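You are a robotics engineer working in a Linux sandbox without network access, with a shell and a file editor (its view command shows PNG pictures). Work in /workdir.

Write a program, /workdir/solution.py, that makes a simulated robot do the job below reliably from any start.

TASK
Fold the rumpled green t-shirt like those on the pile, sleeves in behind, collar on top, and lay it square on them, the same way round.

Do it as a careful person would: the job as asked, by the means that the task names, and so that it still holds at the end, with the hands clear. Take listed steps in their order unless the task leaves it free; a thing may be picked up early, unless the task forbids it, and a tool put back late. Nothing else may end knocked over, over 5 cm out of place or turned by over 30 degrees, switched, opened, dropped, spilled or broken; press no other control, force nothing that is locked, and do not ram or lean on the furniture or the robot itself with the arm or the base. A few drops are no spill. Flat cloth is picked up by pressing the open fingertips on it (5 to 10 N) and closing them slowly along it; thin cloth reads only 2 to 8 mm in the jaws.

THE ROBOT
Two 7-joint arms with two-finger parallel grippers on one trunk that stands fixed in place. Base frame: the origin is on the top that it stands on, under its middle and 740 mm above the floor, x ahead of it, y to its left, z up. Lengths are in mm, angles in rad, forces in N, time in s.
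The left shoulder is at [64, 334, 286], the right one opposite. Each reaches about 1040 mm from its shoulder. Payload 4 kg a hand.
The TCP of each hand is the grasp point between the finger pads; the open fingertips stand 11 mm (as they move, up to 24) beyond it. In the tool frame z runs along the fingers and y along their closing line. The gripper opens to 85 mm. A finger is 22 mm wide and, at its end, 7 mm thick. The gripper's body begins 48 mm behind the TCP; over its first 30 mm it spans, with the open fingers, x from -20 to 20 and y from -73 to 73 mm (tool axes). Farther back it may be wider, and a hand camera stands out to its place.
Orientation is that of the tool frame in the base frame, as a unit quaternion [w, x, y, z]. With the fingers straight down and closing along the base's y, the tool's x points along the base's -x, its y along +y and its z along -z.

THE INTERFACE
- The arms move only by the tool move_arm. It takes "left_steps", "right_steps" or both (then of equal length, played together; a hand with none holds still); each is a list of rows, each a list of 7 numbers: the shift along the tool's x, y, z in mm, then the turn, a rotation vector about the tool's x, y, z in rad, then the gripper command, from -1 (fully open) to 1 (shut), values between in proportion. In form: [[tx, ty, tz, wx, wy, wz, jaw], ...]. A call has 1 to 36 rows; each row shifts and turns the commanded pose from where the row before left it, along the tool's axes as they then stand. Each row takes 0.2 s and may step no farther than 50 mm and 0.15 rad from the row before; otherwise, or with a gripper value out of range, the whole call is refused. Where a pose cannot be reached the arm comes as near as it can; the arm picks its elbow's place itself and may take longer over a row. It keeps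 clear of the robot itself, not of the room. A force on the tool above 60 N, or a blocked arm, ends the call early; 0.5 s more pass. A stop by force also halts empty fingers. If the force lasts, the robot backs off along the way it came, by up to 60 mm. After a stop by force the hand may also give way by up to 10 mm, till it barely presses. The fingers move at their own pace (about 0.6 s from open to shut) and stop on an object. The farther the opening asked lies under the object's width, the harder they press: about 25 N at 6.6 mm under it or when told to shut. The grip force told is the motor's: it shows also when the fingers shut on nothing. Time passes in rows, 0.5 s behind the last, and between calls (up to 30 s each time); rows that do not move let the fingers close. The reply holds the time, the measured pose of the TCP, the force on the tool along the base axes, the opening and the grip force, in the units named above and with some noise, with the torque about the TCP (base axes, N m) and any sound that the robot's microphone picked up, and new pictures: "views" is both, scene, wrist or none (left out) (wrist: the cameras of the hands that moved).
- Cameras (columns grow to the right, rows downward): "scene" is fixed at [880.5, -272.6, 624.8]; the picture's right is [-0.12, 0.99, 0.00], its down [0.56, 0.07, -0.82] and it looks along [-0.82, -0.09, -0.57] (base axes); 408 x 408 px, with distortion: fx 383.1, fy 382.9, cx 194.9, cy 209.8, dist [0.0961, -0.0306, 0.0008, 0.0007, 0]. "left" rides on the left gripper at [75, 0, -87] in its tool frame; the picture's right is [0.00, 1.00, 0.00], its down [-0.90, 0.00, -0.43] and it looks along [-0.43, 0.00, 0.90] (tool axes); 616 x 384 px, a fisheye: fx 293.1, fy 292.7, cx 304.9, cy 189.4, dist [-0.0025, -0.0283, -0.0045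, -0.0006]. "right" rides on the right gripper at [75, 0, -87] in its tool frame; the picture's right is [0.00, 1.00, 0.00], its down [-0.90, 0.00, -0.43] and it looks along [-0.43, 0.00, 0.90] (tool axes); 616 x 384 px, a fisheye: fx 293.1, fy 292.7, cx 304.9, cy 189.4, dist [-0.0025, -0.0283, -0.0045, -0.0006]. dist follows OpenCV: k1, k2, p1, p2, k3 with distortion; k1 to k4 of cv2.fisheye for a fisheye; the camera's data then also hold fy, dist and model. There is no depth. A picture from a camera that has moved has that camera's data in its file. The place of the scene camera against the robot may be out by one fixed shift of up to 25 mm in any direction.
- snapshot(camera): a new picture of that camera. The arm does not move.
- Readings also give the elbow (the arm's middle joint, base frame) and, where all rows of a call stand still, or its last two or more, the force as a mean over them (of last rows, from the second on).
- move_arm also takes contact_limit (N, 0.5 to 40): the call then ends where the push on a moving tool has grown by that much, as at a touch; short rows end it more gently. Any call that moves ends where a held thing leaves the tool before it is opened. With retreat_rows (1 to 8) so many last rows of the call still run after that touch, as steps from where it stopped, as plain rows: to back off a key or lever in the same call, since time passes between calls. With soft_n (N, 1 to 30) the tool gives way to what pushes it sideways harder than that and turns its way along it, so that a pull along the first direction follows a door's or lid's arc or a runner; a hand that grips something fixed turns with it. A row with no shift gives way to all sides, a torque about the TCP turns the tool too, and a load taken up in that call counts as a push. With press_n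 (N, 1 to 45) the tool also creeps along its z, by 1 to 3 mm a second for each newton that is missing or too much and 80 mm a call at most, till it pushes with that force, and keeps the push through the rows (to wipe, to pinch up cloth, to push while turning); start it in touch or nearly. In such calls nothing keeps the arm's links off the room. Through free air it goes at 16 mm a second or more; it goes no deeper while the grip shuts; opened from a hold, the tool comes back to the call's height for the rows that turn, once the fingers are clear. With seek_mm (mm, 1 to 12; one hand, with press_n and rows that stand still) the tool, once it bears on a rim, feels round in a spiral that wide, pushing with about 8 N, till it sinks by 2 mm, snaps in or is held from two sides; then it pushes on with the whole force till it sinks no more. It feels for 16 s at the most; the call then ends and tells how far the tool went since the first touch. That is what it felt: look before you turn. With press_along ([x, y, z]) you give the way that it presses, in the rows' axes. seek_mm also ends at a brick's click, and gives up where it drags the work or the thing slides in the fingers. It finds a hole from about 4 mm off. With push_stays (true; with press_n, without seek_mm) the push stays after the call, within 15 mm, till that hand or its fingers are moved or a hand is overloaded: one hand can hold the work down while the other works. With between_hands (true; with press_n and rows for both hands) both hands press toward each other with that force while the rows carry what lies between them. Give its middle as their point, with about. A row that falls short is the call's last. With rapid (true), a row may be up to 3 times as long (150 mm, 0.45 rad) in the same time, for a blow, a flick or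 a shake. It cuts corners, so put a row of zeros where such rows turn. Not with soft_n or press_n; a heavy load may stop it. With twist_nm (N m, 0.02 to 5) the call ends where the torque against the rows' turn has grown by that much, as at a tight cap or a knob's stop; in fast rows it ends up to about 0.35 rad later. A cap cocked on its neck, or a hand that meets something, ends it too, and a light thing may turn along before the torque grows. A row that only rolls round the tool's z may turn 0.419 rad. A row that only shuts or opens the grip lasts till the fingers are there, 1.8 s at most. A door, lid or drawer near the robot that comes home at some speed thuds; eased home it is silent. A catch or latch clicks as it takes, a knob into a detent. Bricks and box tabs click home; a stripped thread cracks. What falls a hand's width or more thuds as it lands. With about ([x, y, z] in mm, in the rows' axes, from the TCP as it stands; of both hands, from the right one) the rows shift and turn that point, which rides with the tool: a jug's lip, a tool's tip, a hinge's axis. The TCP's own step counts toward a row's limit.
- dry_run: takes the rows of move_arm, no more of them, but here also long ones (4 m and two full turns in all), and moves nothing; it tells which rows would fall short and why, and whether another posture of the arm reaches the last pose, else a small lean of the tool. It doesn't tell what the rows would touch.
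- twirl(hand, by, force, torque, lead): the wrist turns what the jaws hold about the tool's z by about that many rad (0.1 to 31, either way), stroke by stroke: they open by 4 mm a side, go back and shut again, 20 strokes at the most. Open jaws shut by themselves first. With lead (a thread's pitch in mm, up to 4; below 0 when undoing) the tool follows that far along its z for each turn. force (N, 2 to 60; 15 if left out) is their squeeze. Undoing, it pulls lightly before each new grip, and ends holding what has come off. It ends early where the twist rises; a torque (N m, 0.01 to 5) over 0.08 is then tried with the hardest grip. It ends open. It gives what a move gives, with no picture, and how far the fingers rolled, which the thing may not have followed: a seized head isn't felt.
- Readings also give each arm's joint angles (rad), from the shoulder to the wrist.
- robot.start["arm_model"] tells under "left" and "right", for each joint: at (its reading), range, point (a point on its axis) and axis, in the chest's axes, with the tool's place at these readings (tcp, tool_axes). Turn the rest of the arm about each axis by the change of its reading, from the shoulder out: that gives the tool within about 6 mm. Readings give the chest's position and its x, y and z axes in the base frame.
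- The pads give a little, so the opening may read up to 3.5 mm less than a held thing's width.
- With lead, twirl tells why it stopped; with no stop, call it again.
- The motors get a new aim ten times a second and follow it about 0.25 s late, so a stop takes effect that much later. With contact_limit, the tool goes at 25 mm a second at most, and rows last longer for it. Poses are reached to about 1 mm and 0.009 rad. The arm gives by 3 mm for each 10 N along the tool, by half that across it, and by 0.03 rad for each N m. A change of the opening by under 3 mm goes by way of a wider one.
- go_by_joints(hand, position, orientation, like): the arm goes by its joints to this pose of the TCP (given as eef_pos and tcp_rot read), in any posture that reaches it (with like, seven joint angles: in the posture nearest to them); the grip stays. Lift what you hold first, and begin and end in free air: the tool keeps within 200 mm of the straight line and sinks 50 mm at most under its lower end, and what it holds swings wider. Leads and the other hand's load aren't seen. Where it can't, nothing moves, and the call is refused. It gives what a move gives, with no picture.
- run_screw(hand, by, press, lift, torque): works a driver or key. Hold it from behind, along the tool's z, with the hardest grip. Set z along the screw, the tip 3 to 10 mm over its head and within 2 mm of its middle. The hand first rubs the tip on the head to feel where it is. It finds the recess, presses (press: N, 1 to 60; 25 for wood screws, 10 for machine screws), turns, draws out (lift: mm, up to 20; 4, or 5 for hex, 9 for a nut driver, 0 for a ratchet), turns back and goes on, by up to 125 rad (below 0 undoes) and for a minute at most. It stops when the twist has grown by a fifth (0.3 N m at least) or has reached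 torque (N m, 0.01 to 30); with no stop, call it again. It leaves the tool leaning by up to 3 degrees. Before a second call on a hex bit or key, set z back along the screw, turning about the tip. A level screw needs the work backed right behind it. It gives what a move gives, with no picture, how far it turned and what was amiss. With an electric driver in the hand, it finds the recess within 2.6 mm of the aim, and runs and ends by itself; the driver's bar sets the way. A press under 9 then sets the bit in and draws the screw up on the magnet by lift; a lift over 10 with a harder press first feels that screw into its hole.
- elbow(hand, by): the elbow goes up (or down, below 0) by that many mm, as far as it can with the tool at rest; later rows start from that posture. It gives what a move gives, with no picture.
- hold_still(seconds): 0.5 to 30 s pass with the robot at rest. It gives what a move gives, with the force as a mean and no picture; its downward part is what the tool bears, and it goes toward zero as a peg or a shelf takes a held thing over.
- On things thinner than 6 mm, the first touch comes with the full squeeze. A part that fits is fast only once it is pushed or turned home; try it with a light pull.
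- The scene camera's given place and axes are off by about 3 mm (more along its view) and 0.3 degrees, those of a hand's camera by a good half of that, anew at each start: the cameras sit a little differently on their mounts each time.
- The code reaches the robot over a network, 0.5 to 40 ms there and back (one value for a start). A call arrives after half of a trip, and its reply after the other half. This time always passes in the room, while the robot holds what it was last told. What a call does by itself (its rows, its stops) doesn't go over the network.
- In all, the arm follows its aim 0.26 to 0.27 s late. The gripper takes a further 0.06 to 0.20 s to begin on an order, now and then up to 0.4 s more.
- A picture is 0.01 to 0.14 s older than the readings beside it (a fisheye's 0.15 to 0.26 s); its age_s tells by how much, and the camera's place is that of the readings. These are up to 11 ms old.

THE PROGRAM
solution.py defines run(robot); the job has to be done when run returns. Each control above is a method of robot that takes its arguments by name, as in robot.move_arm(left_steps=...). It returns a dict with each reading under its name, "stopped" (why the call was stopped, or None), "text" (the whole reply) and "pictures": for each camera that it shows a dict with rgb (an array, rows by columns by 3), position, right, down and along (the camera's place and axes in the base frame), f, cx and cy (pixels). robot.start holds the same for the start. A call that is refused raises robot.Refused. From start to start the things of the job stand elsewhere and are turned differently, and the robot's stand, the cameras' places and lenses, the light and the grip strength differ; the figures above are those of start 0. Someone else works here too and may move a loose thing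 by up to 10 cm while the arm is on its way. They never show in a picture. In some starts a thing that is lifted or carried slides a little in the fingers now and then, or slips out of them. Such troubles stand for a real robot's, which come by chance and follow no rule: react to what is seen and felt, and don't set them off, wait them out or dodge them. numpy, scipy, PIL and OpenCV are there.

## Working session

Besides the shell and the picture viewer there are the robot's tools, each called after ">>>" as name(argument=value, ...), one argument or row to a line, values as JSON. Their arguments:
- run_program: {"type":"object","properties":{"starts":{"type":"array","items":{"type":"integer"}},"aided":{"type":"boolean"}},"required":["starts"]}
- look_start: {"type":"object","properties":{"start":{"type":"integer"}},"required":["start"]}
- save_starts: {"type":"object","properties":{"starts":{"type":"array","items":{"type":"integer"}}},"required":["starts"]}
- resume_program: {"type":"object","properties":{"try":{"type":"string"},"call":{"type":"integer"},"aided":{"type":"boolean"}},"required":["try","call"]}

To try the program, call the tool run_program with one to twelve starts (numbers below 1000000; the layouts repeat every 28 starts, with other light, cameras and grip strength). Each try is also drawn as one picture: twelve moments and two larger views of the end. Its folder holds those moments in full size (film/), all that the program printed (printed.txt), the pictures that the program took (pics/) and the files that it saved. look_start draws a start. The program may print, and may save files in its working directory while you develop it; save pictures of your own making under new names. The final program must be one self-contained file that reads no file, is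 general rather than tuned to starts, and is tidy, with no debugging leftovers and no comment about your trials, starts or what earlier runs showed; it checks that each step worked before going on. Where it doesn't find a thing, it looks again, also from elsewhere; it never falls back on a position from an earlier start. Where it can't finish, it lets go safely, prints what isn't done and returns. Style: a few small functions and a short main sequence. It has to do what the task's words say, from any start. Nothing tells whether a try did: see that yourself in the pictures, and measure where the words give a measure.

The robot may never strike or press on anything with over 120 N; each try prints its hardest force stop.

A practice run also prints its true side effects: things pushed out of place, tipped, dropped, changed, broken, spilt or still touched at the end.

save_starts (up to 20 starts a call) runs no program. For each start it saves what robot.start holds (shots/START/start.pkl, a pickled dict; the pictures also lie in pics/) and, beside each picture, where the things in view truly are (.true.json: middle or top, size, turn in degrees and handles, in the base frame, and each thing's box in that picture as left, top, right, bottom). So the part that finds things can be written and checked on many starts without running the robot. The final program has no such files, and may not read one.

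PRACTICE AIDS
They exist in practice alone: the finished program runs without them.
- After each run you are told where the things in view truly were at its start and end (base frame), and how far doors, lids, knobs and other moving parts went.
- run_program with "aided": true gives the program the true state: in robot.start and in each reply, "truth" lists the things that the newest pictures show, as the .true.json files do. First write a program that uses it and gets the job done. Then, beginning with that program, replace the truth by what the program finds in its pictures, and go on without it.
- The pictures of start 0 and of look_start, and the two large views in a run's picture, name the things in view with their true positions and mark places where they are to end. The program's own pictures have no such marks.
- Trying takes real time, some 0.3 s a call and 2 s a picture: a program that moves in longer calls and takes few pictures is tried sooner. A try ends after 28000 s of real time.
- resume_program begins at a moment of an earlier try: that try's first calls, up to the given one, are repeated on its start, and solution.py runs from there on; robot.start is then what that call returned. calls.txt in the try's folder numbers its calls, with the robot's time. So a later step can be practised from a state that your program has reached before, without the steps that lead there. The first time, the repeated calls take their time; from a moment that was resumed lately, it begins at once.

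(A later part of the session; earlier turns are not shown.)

>>> run_program(
  starts=[31,37,40,44],
)

```text
start 31: the program ran to its end; ended at 384 s after 124 calls; force stops 0; side effects: none; picture: runs/025_start31/film.png
truly, at the start (base frame, mm): green t-shirt middle [268.0, -158.0, 26.0]
truly, at the end (base frame, mm): green t-shirt middle [277.0, -25.0, 4.0]; folded green t-shirt middle [295.0, 372.0, 31.0], turned 65.0 degrees; folded green t-shirt middle [286.0, 368.0, 10.0], turned 63.0 degrees
[4] v01_pile [301.6 370.1] out -23.7 [179.8 218.9] print [317.8 349.8] 3896
[7] v02_shirt0 36k miss 17.0/28/22 ang 266 print 0  -> drag_out r(216,-71) w5.1
[19] v03_shirt0 57k miss 15.3/28/40 ang 186 print 0  -> open_out l(315,160) w5.7 r(346,-229) w3.6
[31] v04_shirt0 110k miss 10.7/3/33 ang 42 print 3748  -> turn_over l(440,-46) w4.8 r(183,-258) w2.4
[43] v05_shirt0 136k miss 7.4/3/15 ang 88 print 0  -> turn_over l(422,128) w3.5 r(398,-203) w2.6
[55] v06_shirt0 130k miss 9.4/3/11 ang 82 print 3788  -> turn_over l(432,78) w3.1 r(373,-258) w2.2
[67] v07_shirt0 132k miss 8.5/3/8 ang 80 print 0  -> turn_over l(430,80) w3.4 r(358,-255) w2.7
[79] v08_shirt0 131k miss 9.2/4/9 ang 83 print 3784  -> turn_over l(418,88) w4.7 r(365,-245) w3.3
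[91] v09_shirt0 133k miss 8.2/5/9 ang 82 print 0  -> drag_out r(152,108) w6.4
[103] v10_shirt0 73k miss 14.7/19/40 ang 182 print 0  -> open_out l(304,152) w5.7 r(351,-249) w2.3
[115] v11_shirt0 88k miss 12.6/4/36 ang 56 print 0  -> turn_over l(368,12) w3.4 r(189,-267) w2.2
Not done: the shirt does not lie folded on the pile.

start 37: the program ran to its end; ended at 375 s after 124 calls; force stops 0; side effects: none; picture: runs/025_start37/film.png
truly, at the start (base frame, mm): green t-shirt middle [355.0, -183.0, 26.0]
truly, at the end (base frame, mm): green t-shirt middle [249.0, -40.0, 5.0]; folded green t-shirt middle [268.0, 500.0, 10.0], turned 107.0 degrees; folded green t-shirt middle [277.0, 510.0, 31.0], turned 110.0 degrees
[4] v01_pile [285.3 503.7] out 18.9 [192.3 221.8] print [312.1 509. ] 3456
[7] v02_shirt0 35k miss 16.7/28/21 ang 284 print 0  -> drag_out r(281,-107) w5.0
[19] v03_shirt0 61k miss 15.5/27/40 ang 181 print 0  -> open_out l(313,218) w6.2 r(327,-169) w3.6
[31] v04_shirt0 54k miss 15.1/37/39 ang 295 print 0  -> drag_out r(147,152) w3.9
[43] v05_shirt0 51k miss 15.4/40/39 ang 289 print 0  -> open_out l(316,212) w5.9 r(342,-198) w3.6
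[55] v06_shirt0 53k miss 15.4/39/39 ang 291 print 0  -> drag_out r(148,148) w5.3
[67] v07_shirt0 53k miss 15.9/18/14 ang 130 print 0  -> open_out l(310,216) w6.8 r(328,-198) w3.8
[79] v08_shirt0 54k miss 15.6/38/39 ang 295 print 0  -> drag_out r(186,-276) w4.6
[91] v09_shirt0 82k miss 14.4/18/40 ang 201 print 0  -> open_out l(319,208) w3.3 r(404,-202) w2.6
[103] v10_shirt0 111k miss 9.9/17/40 ang 327 print 0  -> drag_out r(185,-286) w2.4
[115] v11_shirt0 74k miss 15.2/25/40 ang 8 print 228  -> open_out l(311,205) w3.1 r(274,-215) w3.2
Not done: the shirt does not lie folded on the pile.

start 40: the program ran to its end; ended at 386 s after 122 calls; force stops 0; side effects: none; picture: runs/025_start40/film.png
truly, at the start (base frame, mm): green t-shirt middle [280.0, -474.0, 26.0]; folded green t-shirt middle [276.0, 144.0, 31.0], turned 65.0 degrees; folded green t-shirt middle [267.0, 140.0, 10.0], turned 62.0 degrees
truly, at the end (base frame, mm): green t-shirt middle [212.0, -289.0, 8.0]; folded green t-shirt middle [276.0, 144.0, 31.0], turned 65.0 degrees; folded green t-shirt middle [267.0, 140.0, 10.0], turned 62.0 degrees
[4] v01_pile [286. 141.] out -26.6 [196.8 220.9] print [300.7 120.2] 3944
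[7] v02_shirt0 34k miss 17.0/18/40 ang 1 print 0  -> drag_out r(180,-437) w2.2
[19] v03_shirt0 56k miss 16.0/32/40 ang 191 print 0  -> open_out l(319,-91) w3.2 r(354,-459) w7.4
[31] v04_shirt0 55k miss 15.7/40/32 ang 93 print 252  -> drag_out r(172,-77) w2.8
[43] v05_shirt0 54k miss 15.8/40/35 ang 109 print 0  -> open_out l(304,-86) w2.6 r(394,-460) w6.3
[55] v06_shirt0 56k miss 15.7/24/25 ang 65 print 0  -> drag_out r(151,-91) w2.4
[67] v07_shirt0 62k miss 15.7/40/31 ang 94 print 0  -> open_out l(313,-86) w2.4 r(323,-488) w6.7
[79] v08_shirt0 100k miss 11.1/6/40 ang 38 print 4060  -> turn_over l(416,-328) w3.2 r(198,-504) w5.8
[91] v09_shirt0 123k miss 11.7/6/7 ang 78 print 0  -> turn_over l(434,-152) w3.3 r(363,-479) w3.0
[103] v10_shirt0 137k miss 7.1/5/6 ang 84 print 3804  -> fold_near_side l(395,-111) w4.9 r(360,-471) w3.0
[115] v11_shirt1 114k miss 6.0/8/4 ang 84 print 0  -> fold_far_side l(442,-231) w5.6 r(328,-518) w3.7
Not done: the shirt does not lie folded on the pile.

start 44: the program ran to its end; ended at 393 s after 124 calls; force stops 0; side effects: none; picture: runs/025_start44/film.png
truly, at the start (base frame, mm): green t-shirt middle [261.0, -474.0, 26.0]; folded green t-shirt middle [243.0, 130.0, 31.0], turned 104.0 degrees; folded green t-shirt middle [233.0, 118.0, 10.0], turned 102.0 degrees
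truly, at the end (base frame, mm): green t-shirt middle [344.0, -297.0, 12.0]; folded green t-shirt middle [243.0, 130.0, 31.0], turned 104.0 degrees; folded green t-shirt middle [233.0, 118.0, 10.0], turned 102.0 degrees
[4] v01_pile [258.8 126. ] out 13.7 [200.5 218.5] print [279.1 129.6] 3988
[7] v02_shirt0 36k miss 17.0/40/40 ang 83 print 0  -> drag_out r(159,-438) w15.4
[19] v03_shirt0 56k miss 15.9/32/40 ang 197 print 0  -> open_out l(309,-122) w6.9 r(383,-478) w6.3
[31] v04_shirt0 47k miss 15.6/39/37 ang 293 print 0  -> drag_out r(138,-105) w3.0
[43] v05_shirt0 62k miss 15.5/30/15 ang 50 print 0  -> open_out l(318,-110) w6.3 r(373,-522) w3.8
[55] v06_shirt0 104k miss 11.0/3/34 ang 46 print 3908  -> turn_over l(432,-296) w3.4 r(192,-524) w3.5
[67] v07_shirt0 124k miss 10.5/3/13 ang 82 print 0  -> turn_over l(420,-158) w3.3 r(361,-490) w3.1
[79] v08_shirt0 132k miss 8.8/5/10 ang 85 print 4060  -> turn_over l(426,-164) w5.1 r(384,-502) w3.1
[91] v09_shirt0 130k miss 8.9/3/8 ang 78 print 0  -> turn_over l(430,-172) w3.1 r(348,-505) w3.3
[103] v10_shirt0 128k miss 10.3/4/12 ang 81 print 4176  -> turn_over l(428,-168) w3.3 r(358,-502) w3.2
[115] v11_shirt0 127k miss 9.4/3/7 ang 78 print 0  -> drag_out r(160,-135) w5.7
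Not done: the shirt does not lie folded on the pile.
```

```bash
cd /workdir; cat dev/mont.py; for s in 31 37 40 44; do python3 dev/mont.py /tmp/m$s.png 4 0.62 runs/025_start$s/v*_shirt*.png; done
```

```text
import sys, cv2, numpy as np
# usage: mont.py out cols scale files...
out,cols,scale=sys.argv[1],int(sys.argv[2]),float(sys.argv[3])
ims=[]
for f in sys.argv[4:]:
    im=cv2.imread(f)
    if im is None: continue
    im=cv2.resize(im,None,fx=scale,fy=scale,interpolation=cv2.INTER_CUBIC if scale>1 else cv2.INTER_AREA)
    p=f.split('/'); lab=(p[1] if p[0]=='runs' else '')+' '+p[-1][:-4]
    cv2.putText(im,lab,(3,14),0,0.45,(0,0,0),3);cv2.putText(im,lab,(3,14),0,0.45,(0,255,255),1)
    ims.append(im)
H=max(i.shape[0] for i in ims);W=max(i.shape[1] for i in ims)
rows=(len(ims)+cols-1)//cols
M=np.zeros((rows*H,cols*W,3),np.uint8)
for k,im in enumerate(ims):
    r,c=divmod(k,cols); M[r*H:r*H+im.shape[0],c*W:c*W+im.shape[1]]=im
cv2.imwrite(out,M)
```

View /tmp/m31.png

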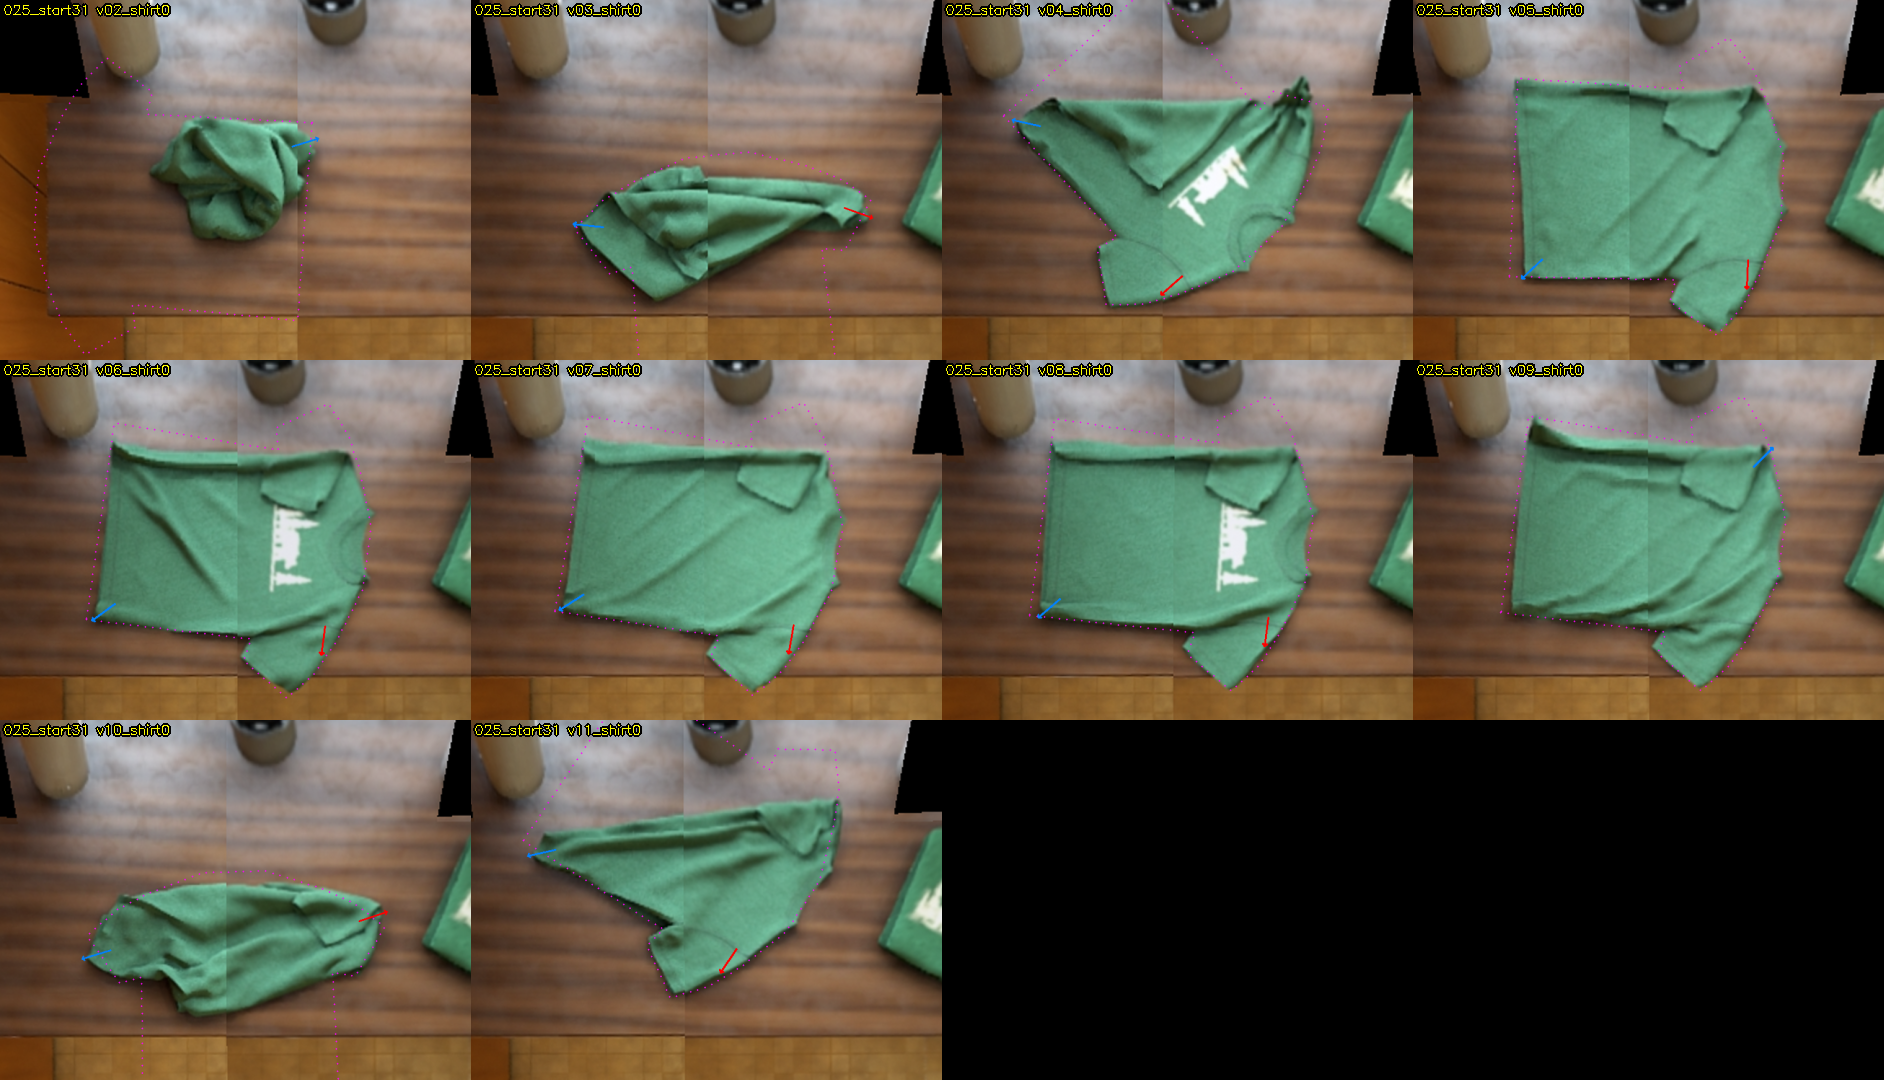

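View /tmp/m37.png

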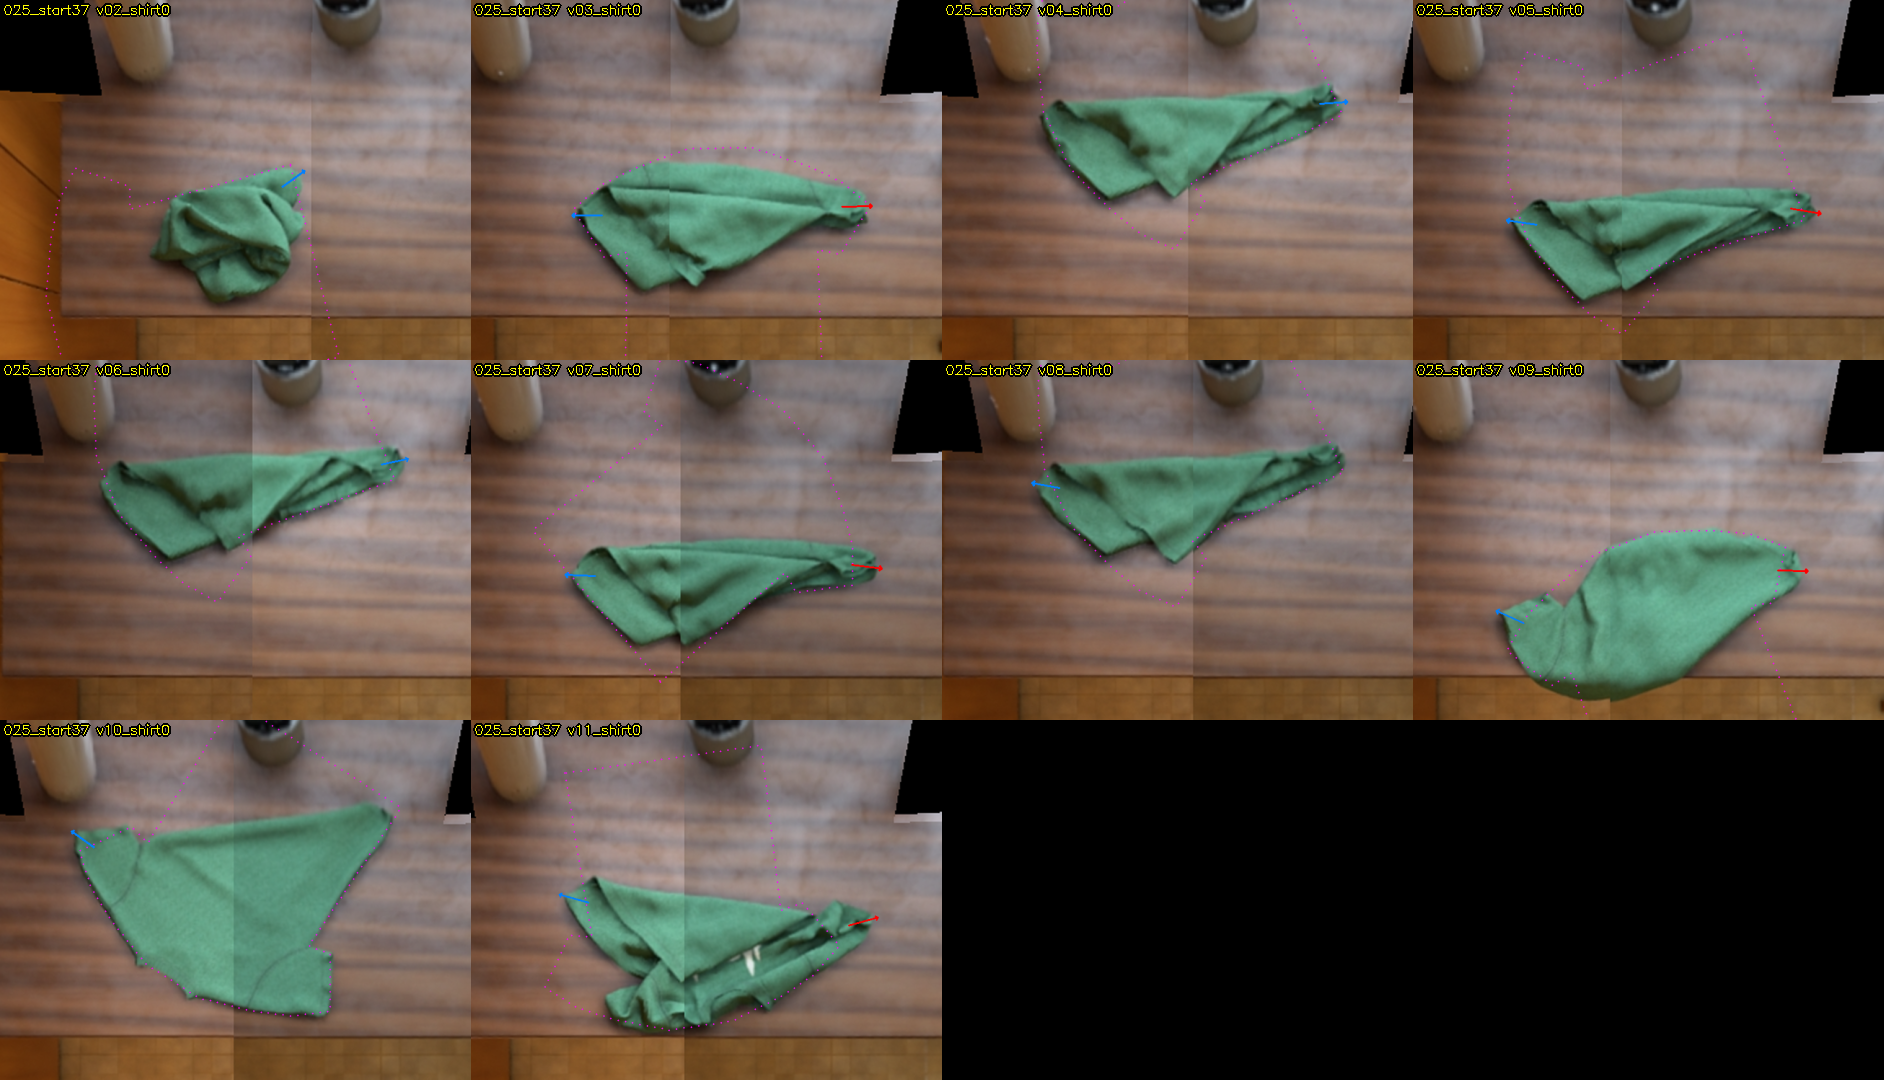

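View /tmp/m40.png

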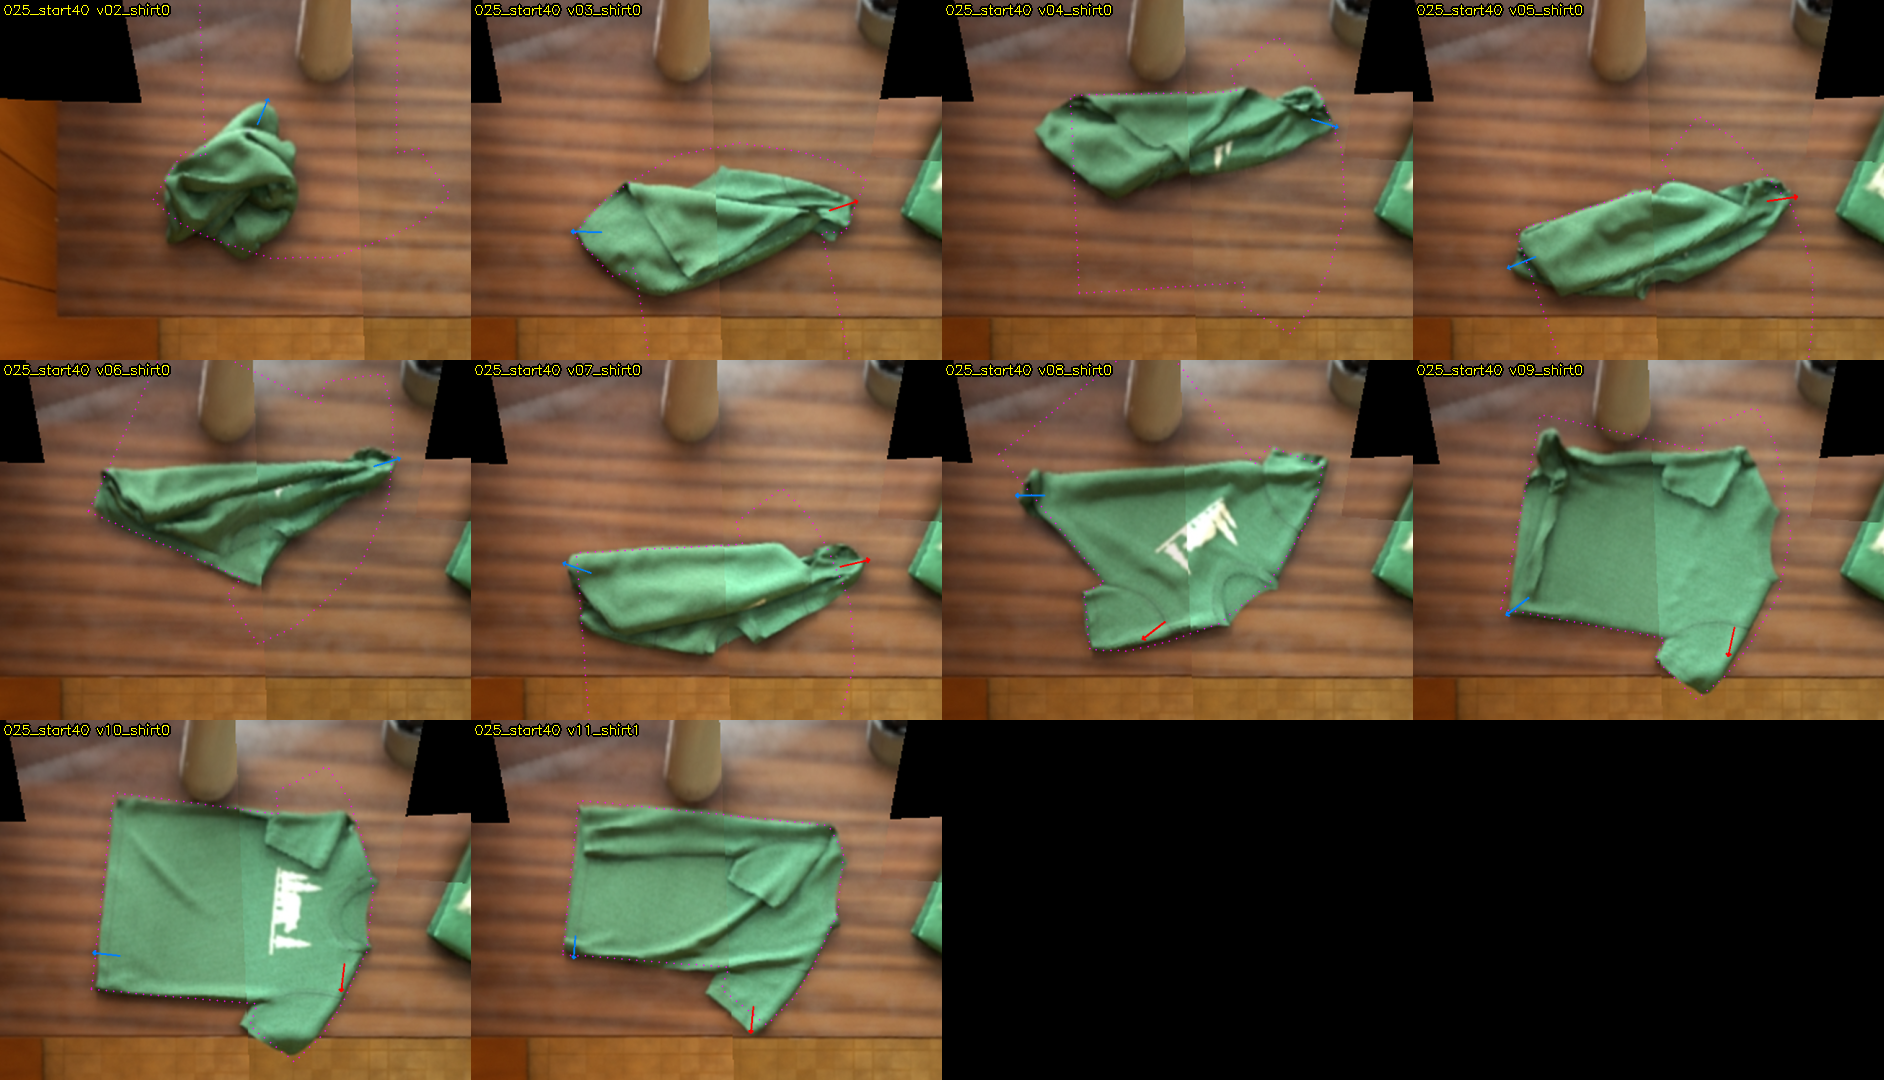

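View /tmp/m44.png

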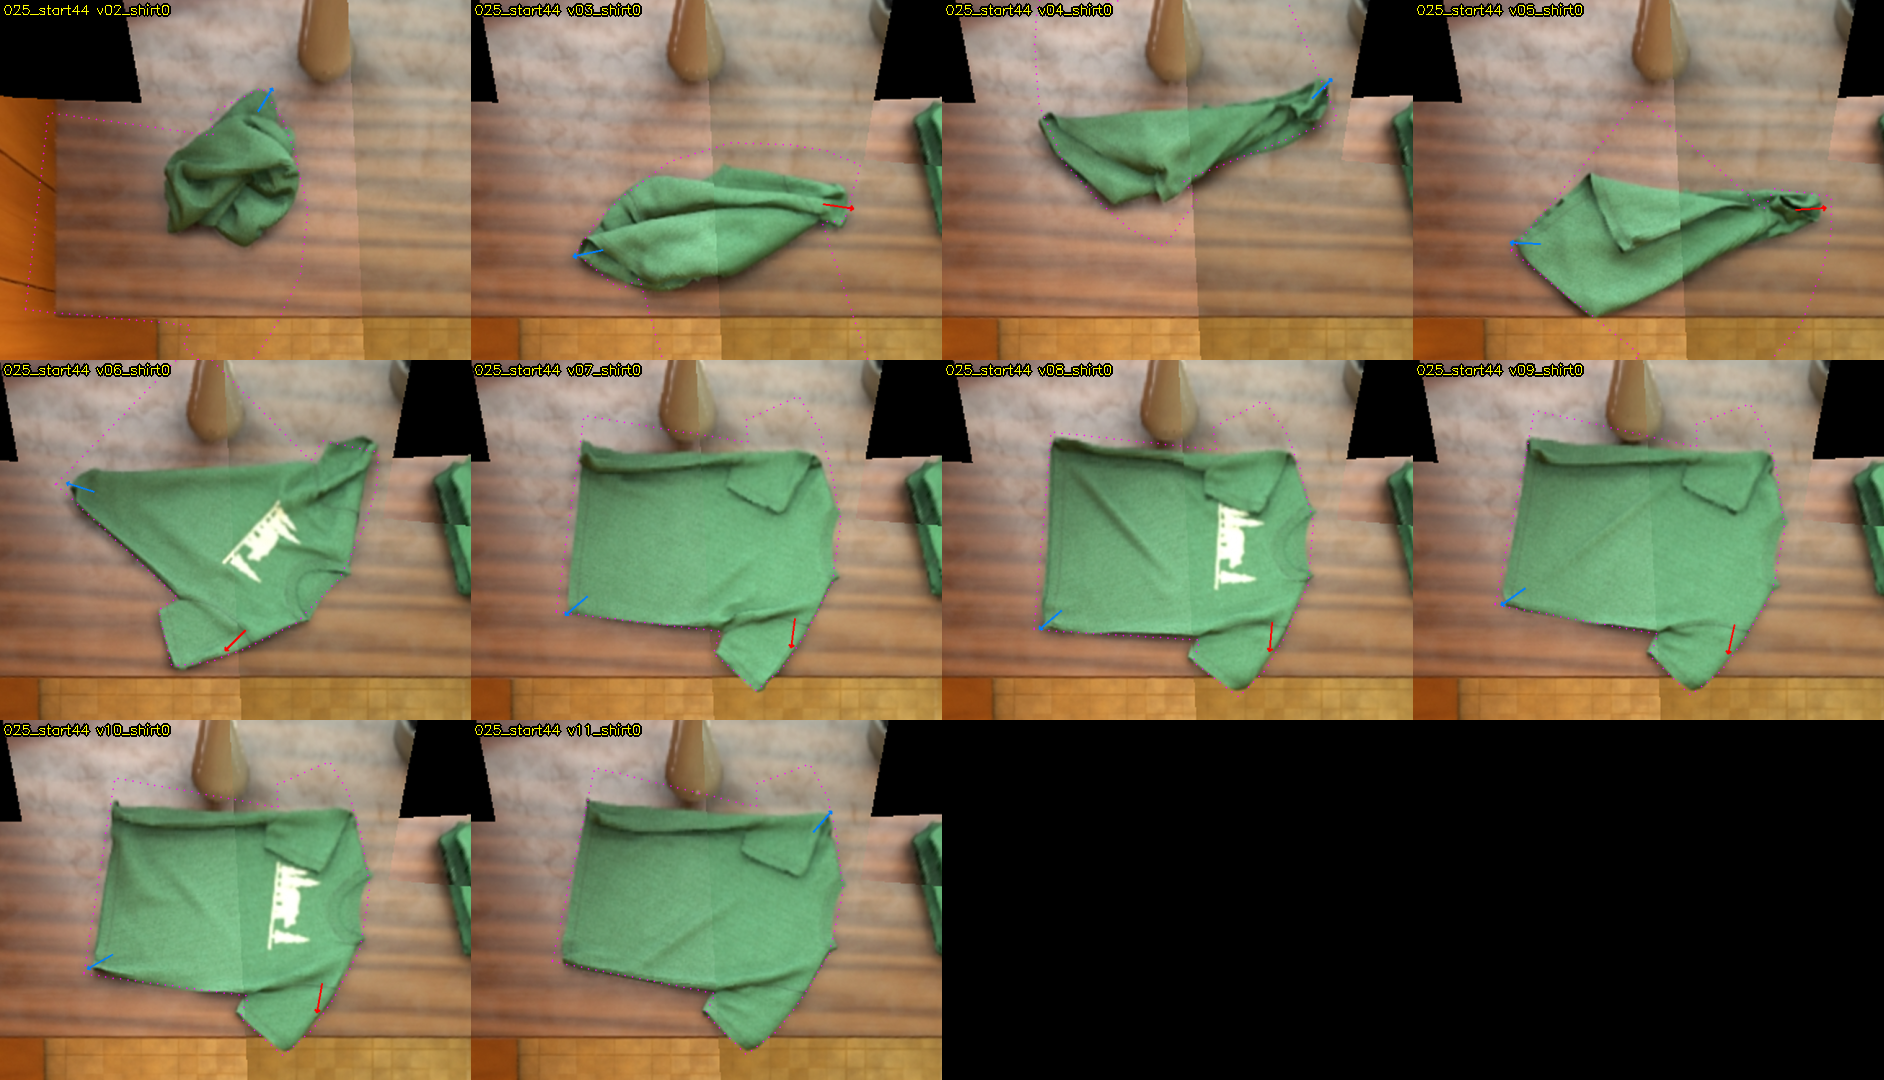

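```bash
cd /workdir && ls runs/025_start37/pics | head -40; python3 dev/mont.py /tmp/a.png 4 1.15 $(ls runs/025_start37/pics/*scene.png | sed -n 2,5p) $(ls runs/025_start40/pics/*scene.png | sed -n 2,4p) $(ls runs/025_start44/pics/*scene.png | sed -n 2,3p) $(ls runs/025_start31/pics/*scene.png | sed -n 2,4p); sed -n 8,32p runs/025_start37/moves.txt | cut -c1-250
```

```text
000_left.json
000_left.png
000_right.json
000_right.png
000_scene.json
000_scene.png
005_left.json
005_left.png
005_right.json
005_right.png
009_left.json
009_left.png
009_right.json
009_right.png
026_left.json
026_left.png
026_right.json
026_right.png
036_scene.json
036_scene.png
044_left.json
044_left.png
044_right.json
044_right.png
062_left.json
062_left.png
062_right.json
062_right.png
070_scene.json
070_scene.png
077_left.json
077_left.png
077_right.json
077_right.png
092_left.json
092_left.png
092_right.json
092_right.png
100_scene.json
100_scene.png
8 go_by 0 rt6 t22.6  l [381 601 424] w85.3 F[-0.6 -0.5 -0.6] q[-0.7  0.3  0.   1.2 -0.   1.7  0. ] e[139 405 693]
9 go_by 0 rt5 t26.6  r [266 -87 134] w85.1 F[-0.7  0.2 -0.2] q[ 0.9  0.3 -0.   2.1  0.2  0.7 -0.5] e[ 141 -229  683]
10 move_ 3 rt6 t27.8  r [267 -87  31] w44.3 F[ 0.1 -0.1  0. ] q[ 1.   0.6  0.   2.2  0.2  0.4 -0.5] e[ 194 -140  638]
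11 move_ 13 rt41 t30.9  r [ 280 -104   28] w5.0 F[-1.1  1.1  6.5] q[ 0.9  0.6  0.   2.3  0.2  0.3 -0.5] e[ 204 -149  637]
12 move_ 16 rt45 t34.7  r [ 450 -316  521] w4.4 F[-0.6  0.9 -0.9] q[ 0.2  0.2  0.2  1.  -0.   1.9  0. ] e[ 125 -322  702]
13 go_by 0 rt12 t36.2  r [ 408 -316  524] w4.4 F[-0.4 -0.7 -0.6] q[ 0.1  0.1  0.   1.1 -0.   1.9 -0. ] e[  89 -336  705]
14 move_ 17 rt41 t40.1  r [310 231  38] w4.4 F[-0.3  0.2 -0.6] q[ 1.   1.  -0.3  1.2  0.3  1.  -1.3] e[250 -31 511]
15 move_ 2 rt12 t41.3  r [310 231  38] w26.2 F[-0.3  0.5  1. ] q[ 1.   1.  -0.3  1.2  0.3  1.  -1.3] e[250 -31 511]
16 move_ 3 rt9 t42.4  r [310 251 130] w26.2 F[-0.6 -0.1 -1. ] q[ 1.1  0.9 -0.3  1.   0.2  1.3 -1.3] e[232 -39 536]
17 go_by 0 rt7 t46.1  r [ 442 -210  424] w26.2 F[0.  0.4 0.1] q[ 0.3  0.3 -0.   1.1 -0.   1.8 -0.3] e[ 181 -303  688]
18 go_by 0 rt5 t49.9  l [443  90 424] w85.3 F[-0.2 -0.3  0.3] q[ 0.5  0.4 -0.   0.9 -0.   1.9 -0.5] e[220 252 668]
19 move_ 2 rt4 t51.4  l [443  90 424] w85.3 F[0.3 0.2 0.1] q[ 0.5  0.4 -0.   0.9 -0.   1.9 -0.5] e[218 254 669] r [ 443 -210  424] w85.1 F[ 0.1  0.2 -0.1] q[ 0.3  0.3 -0.   1.1 -0.   1.8 -0.3] e[ 183 -305  688]
20 go_by 0 rt4 t57.6  l [312 244 134] w85.3 F[ 0.1 -0.6 -0.9] q[ 0.2  0.2  0.   2.3 -0.2  0.6 -0.1] e[137 318 696]
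21 go_by 0 rt5 t61.9  r [ 327 -195  135] w85.1 F[ 0.9 -0.5 -0.2] q[ 0.3  0.2 -0.   2.3 -0.1  0.6 -0.3] e[ 156 -305  691]
22 move_ 3 rt5 t63.2  l [314 244  30] w48.4 F[-1.3 -0.5  0.4] q[ 0.1  0.5 -0.1  2.4 -0.3  0.2  0. ] e[275 306 647] r [ 327 -196   30] w47.8 F[-0.6  0.1 -0.2] q[ 0.3  0.6 -0.1  2.4 -0.2  0.2 -0.1] e[ 275 -273  641]
23 move_ 13 rt39 t66.3  l [315 220  27] w6.2 F[-0.6  2.3  6.2] q[ 0.2  0.6 -0.1  2.4 -0.3  0.1 -0. ] e[278 294 646] r [ 327 -171   27] w3.6 F[ 0.  -1.4  6.2] q[ 0.4  0.6 -0.1  2.4 -0.3  0.2 -0.2] e[ 269 -254  641]
24 move_ 10 rt32 t68.9  l [457 128 400] w3.8 F[ 0.  -0.3 -0.2] q[ 0.4  0.3  0.1  1.2 -0.1  1.6 -0.4] e[170 284 692] r [ 460 -249  402] w3.6 F[ 0.1 -0.4 -0.5] q[ 0.2  0.2  0.2  1.3 -0.1  1.6 -0.1] e[ 147 -315  692]
25 move_ 35 rt36 t72.0 STOP stopped in row 13 (right hand): the force on the tool changed by as mu l [459 160 402] w3.8 F[-0.2 -2.4  0.4] q[ 0.4  0.3  0.1  1.3 -0.1  1.6 -0.3] e[162 294 691] r [ 462 -280  402] w3.6 F[-0.2  1.6  0.4] q[ 0.2  0.2  0.2 
26 move_ 16 rt47 t76.0  l [154 150  34] w3.8 F[ 0.2 -1.5  0.9] q[ 1.1  0.5  0.1  2.4 -0.2  0.4 -0.9] e[166 144 650] r [ 202 -274   36] w3.6 F[0.1 1.8 0.3] q[ 0.4  0.6  0.1  2.4 -0.2  0.5 -0.1] e[ 281 -245  634]
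27 move_ 2 rt15 t77.4  l [153 150  34] w26.0 F[ 0.3  0.9 -0.2] q[ 1.1  0.5  0.1  2.4 -0.2  0.4 -0.9] e[164 141 648] r [ 203 -274   36] w25.6 F[-0.6 -0.4  0.1] q[ 0.4  0.6  0.1  2.4 -0.2  0.5 -0.1] e[ 281 -245  634]
28 move_ 3 rt15 t79.0  l [137 154 126] w26.0 F[ 0.8 -0.2 -0.1] q[ 1.2  0.1  0.1  2.5 -0.1  0.7 -1. ] e[ 84 275 702] r [ 185 -275  126] w25.6 F[ 0.1  0.3 -0.1] q[ 0.5  0.2  0.2  2.5 -0.1  0.8 -0.2] e[ 141 -296  696]
29 go_by 0 rt11 t83.5  l [443  90 424] w26.0 F[-0.1  0.2  0. ] q[ 0.5  0.4  0.   0.9 -0.1  1.9 -0.5] e[213 246 668]
30 go_by 0 rt5 t87.6  r [ 443 -210  424] w25.6 F[ 0.6 -0.1  0.2] q[ 0.3  0.3  0.   1.1 -0.   1.8 -0.3] e[ 183 -300  687]
31 move_ 2 rt5 t89.5  l [443  90 424] w85.3 F[-0.2 -0.5  0. ] q[ 0.5  0.4  0.   0.9 -0.1  1.9 -0.5] e[213 246 668] r [ 443 -210  423] w85.3 F[0.4 0.7 0.4] q[ 0.3  0.3  0.   1.1 -0.   1.8 -0.3] e[ 183 -300  687]
32 go_by 0 rt4 t94.9  l [381 601 424] w85.3 F[ 0.2 -0.7  0.1] q[-0.7  0.3  0.1  1.2 -0.   1.7  0. ] e[138 403 693]
```

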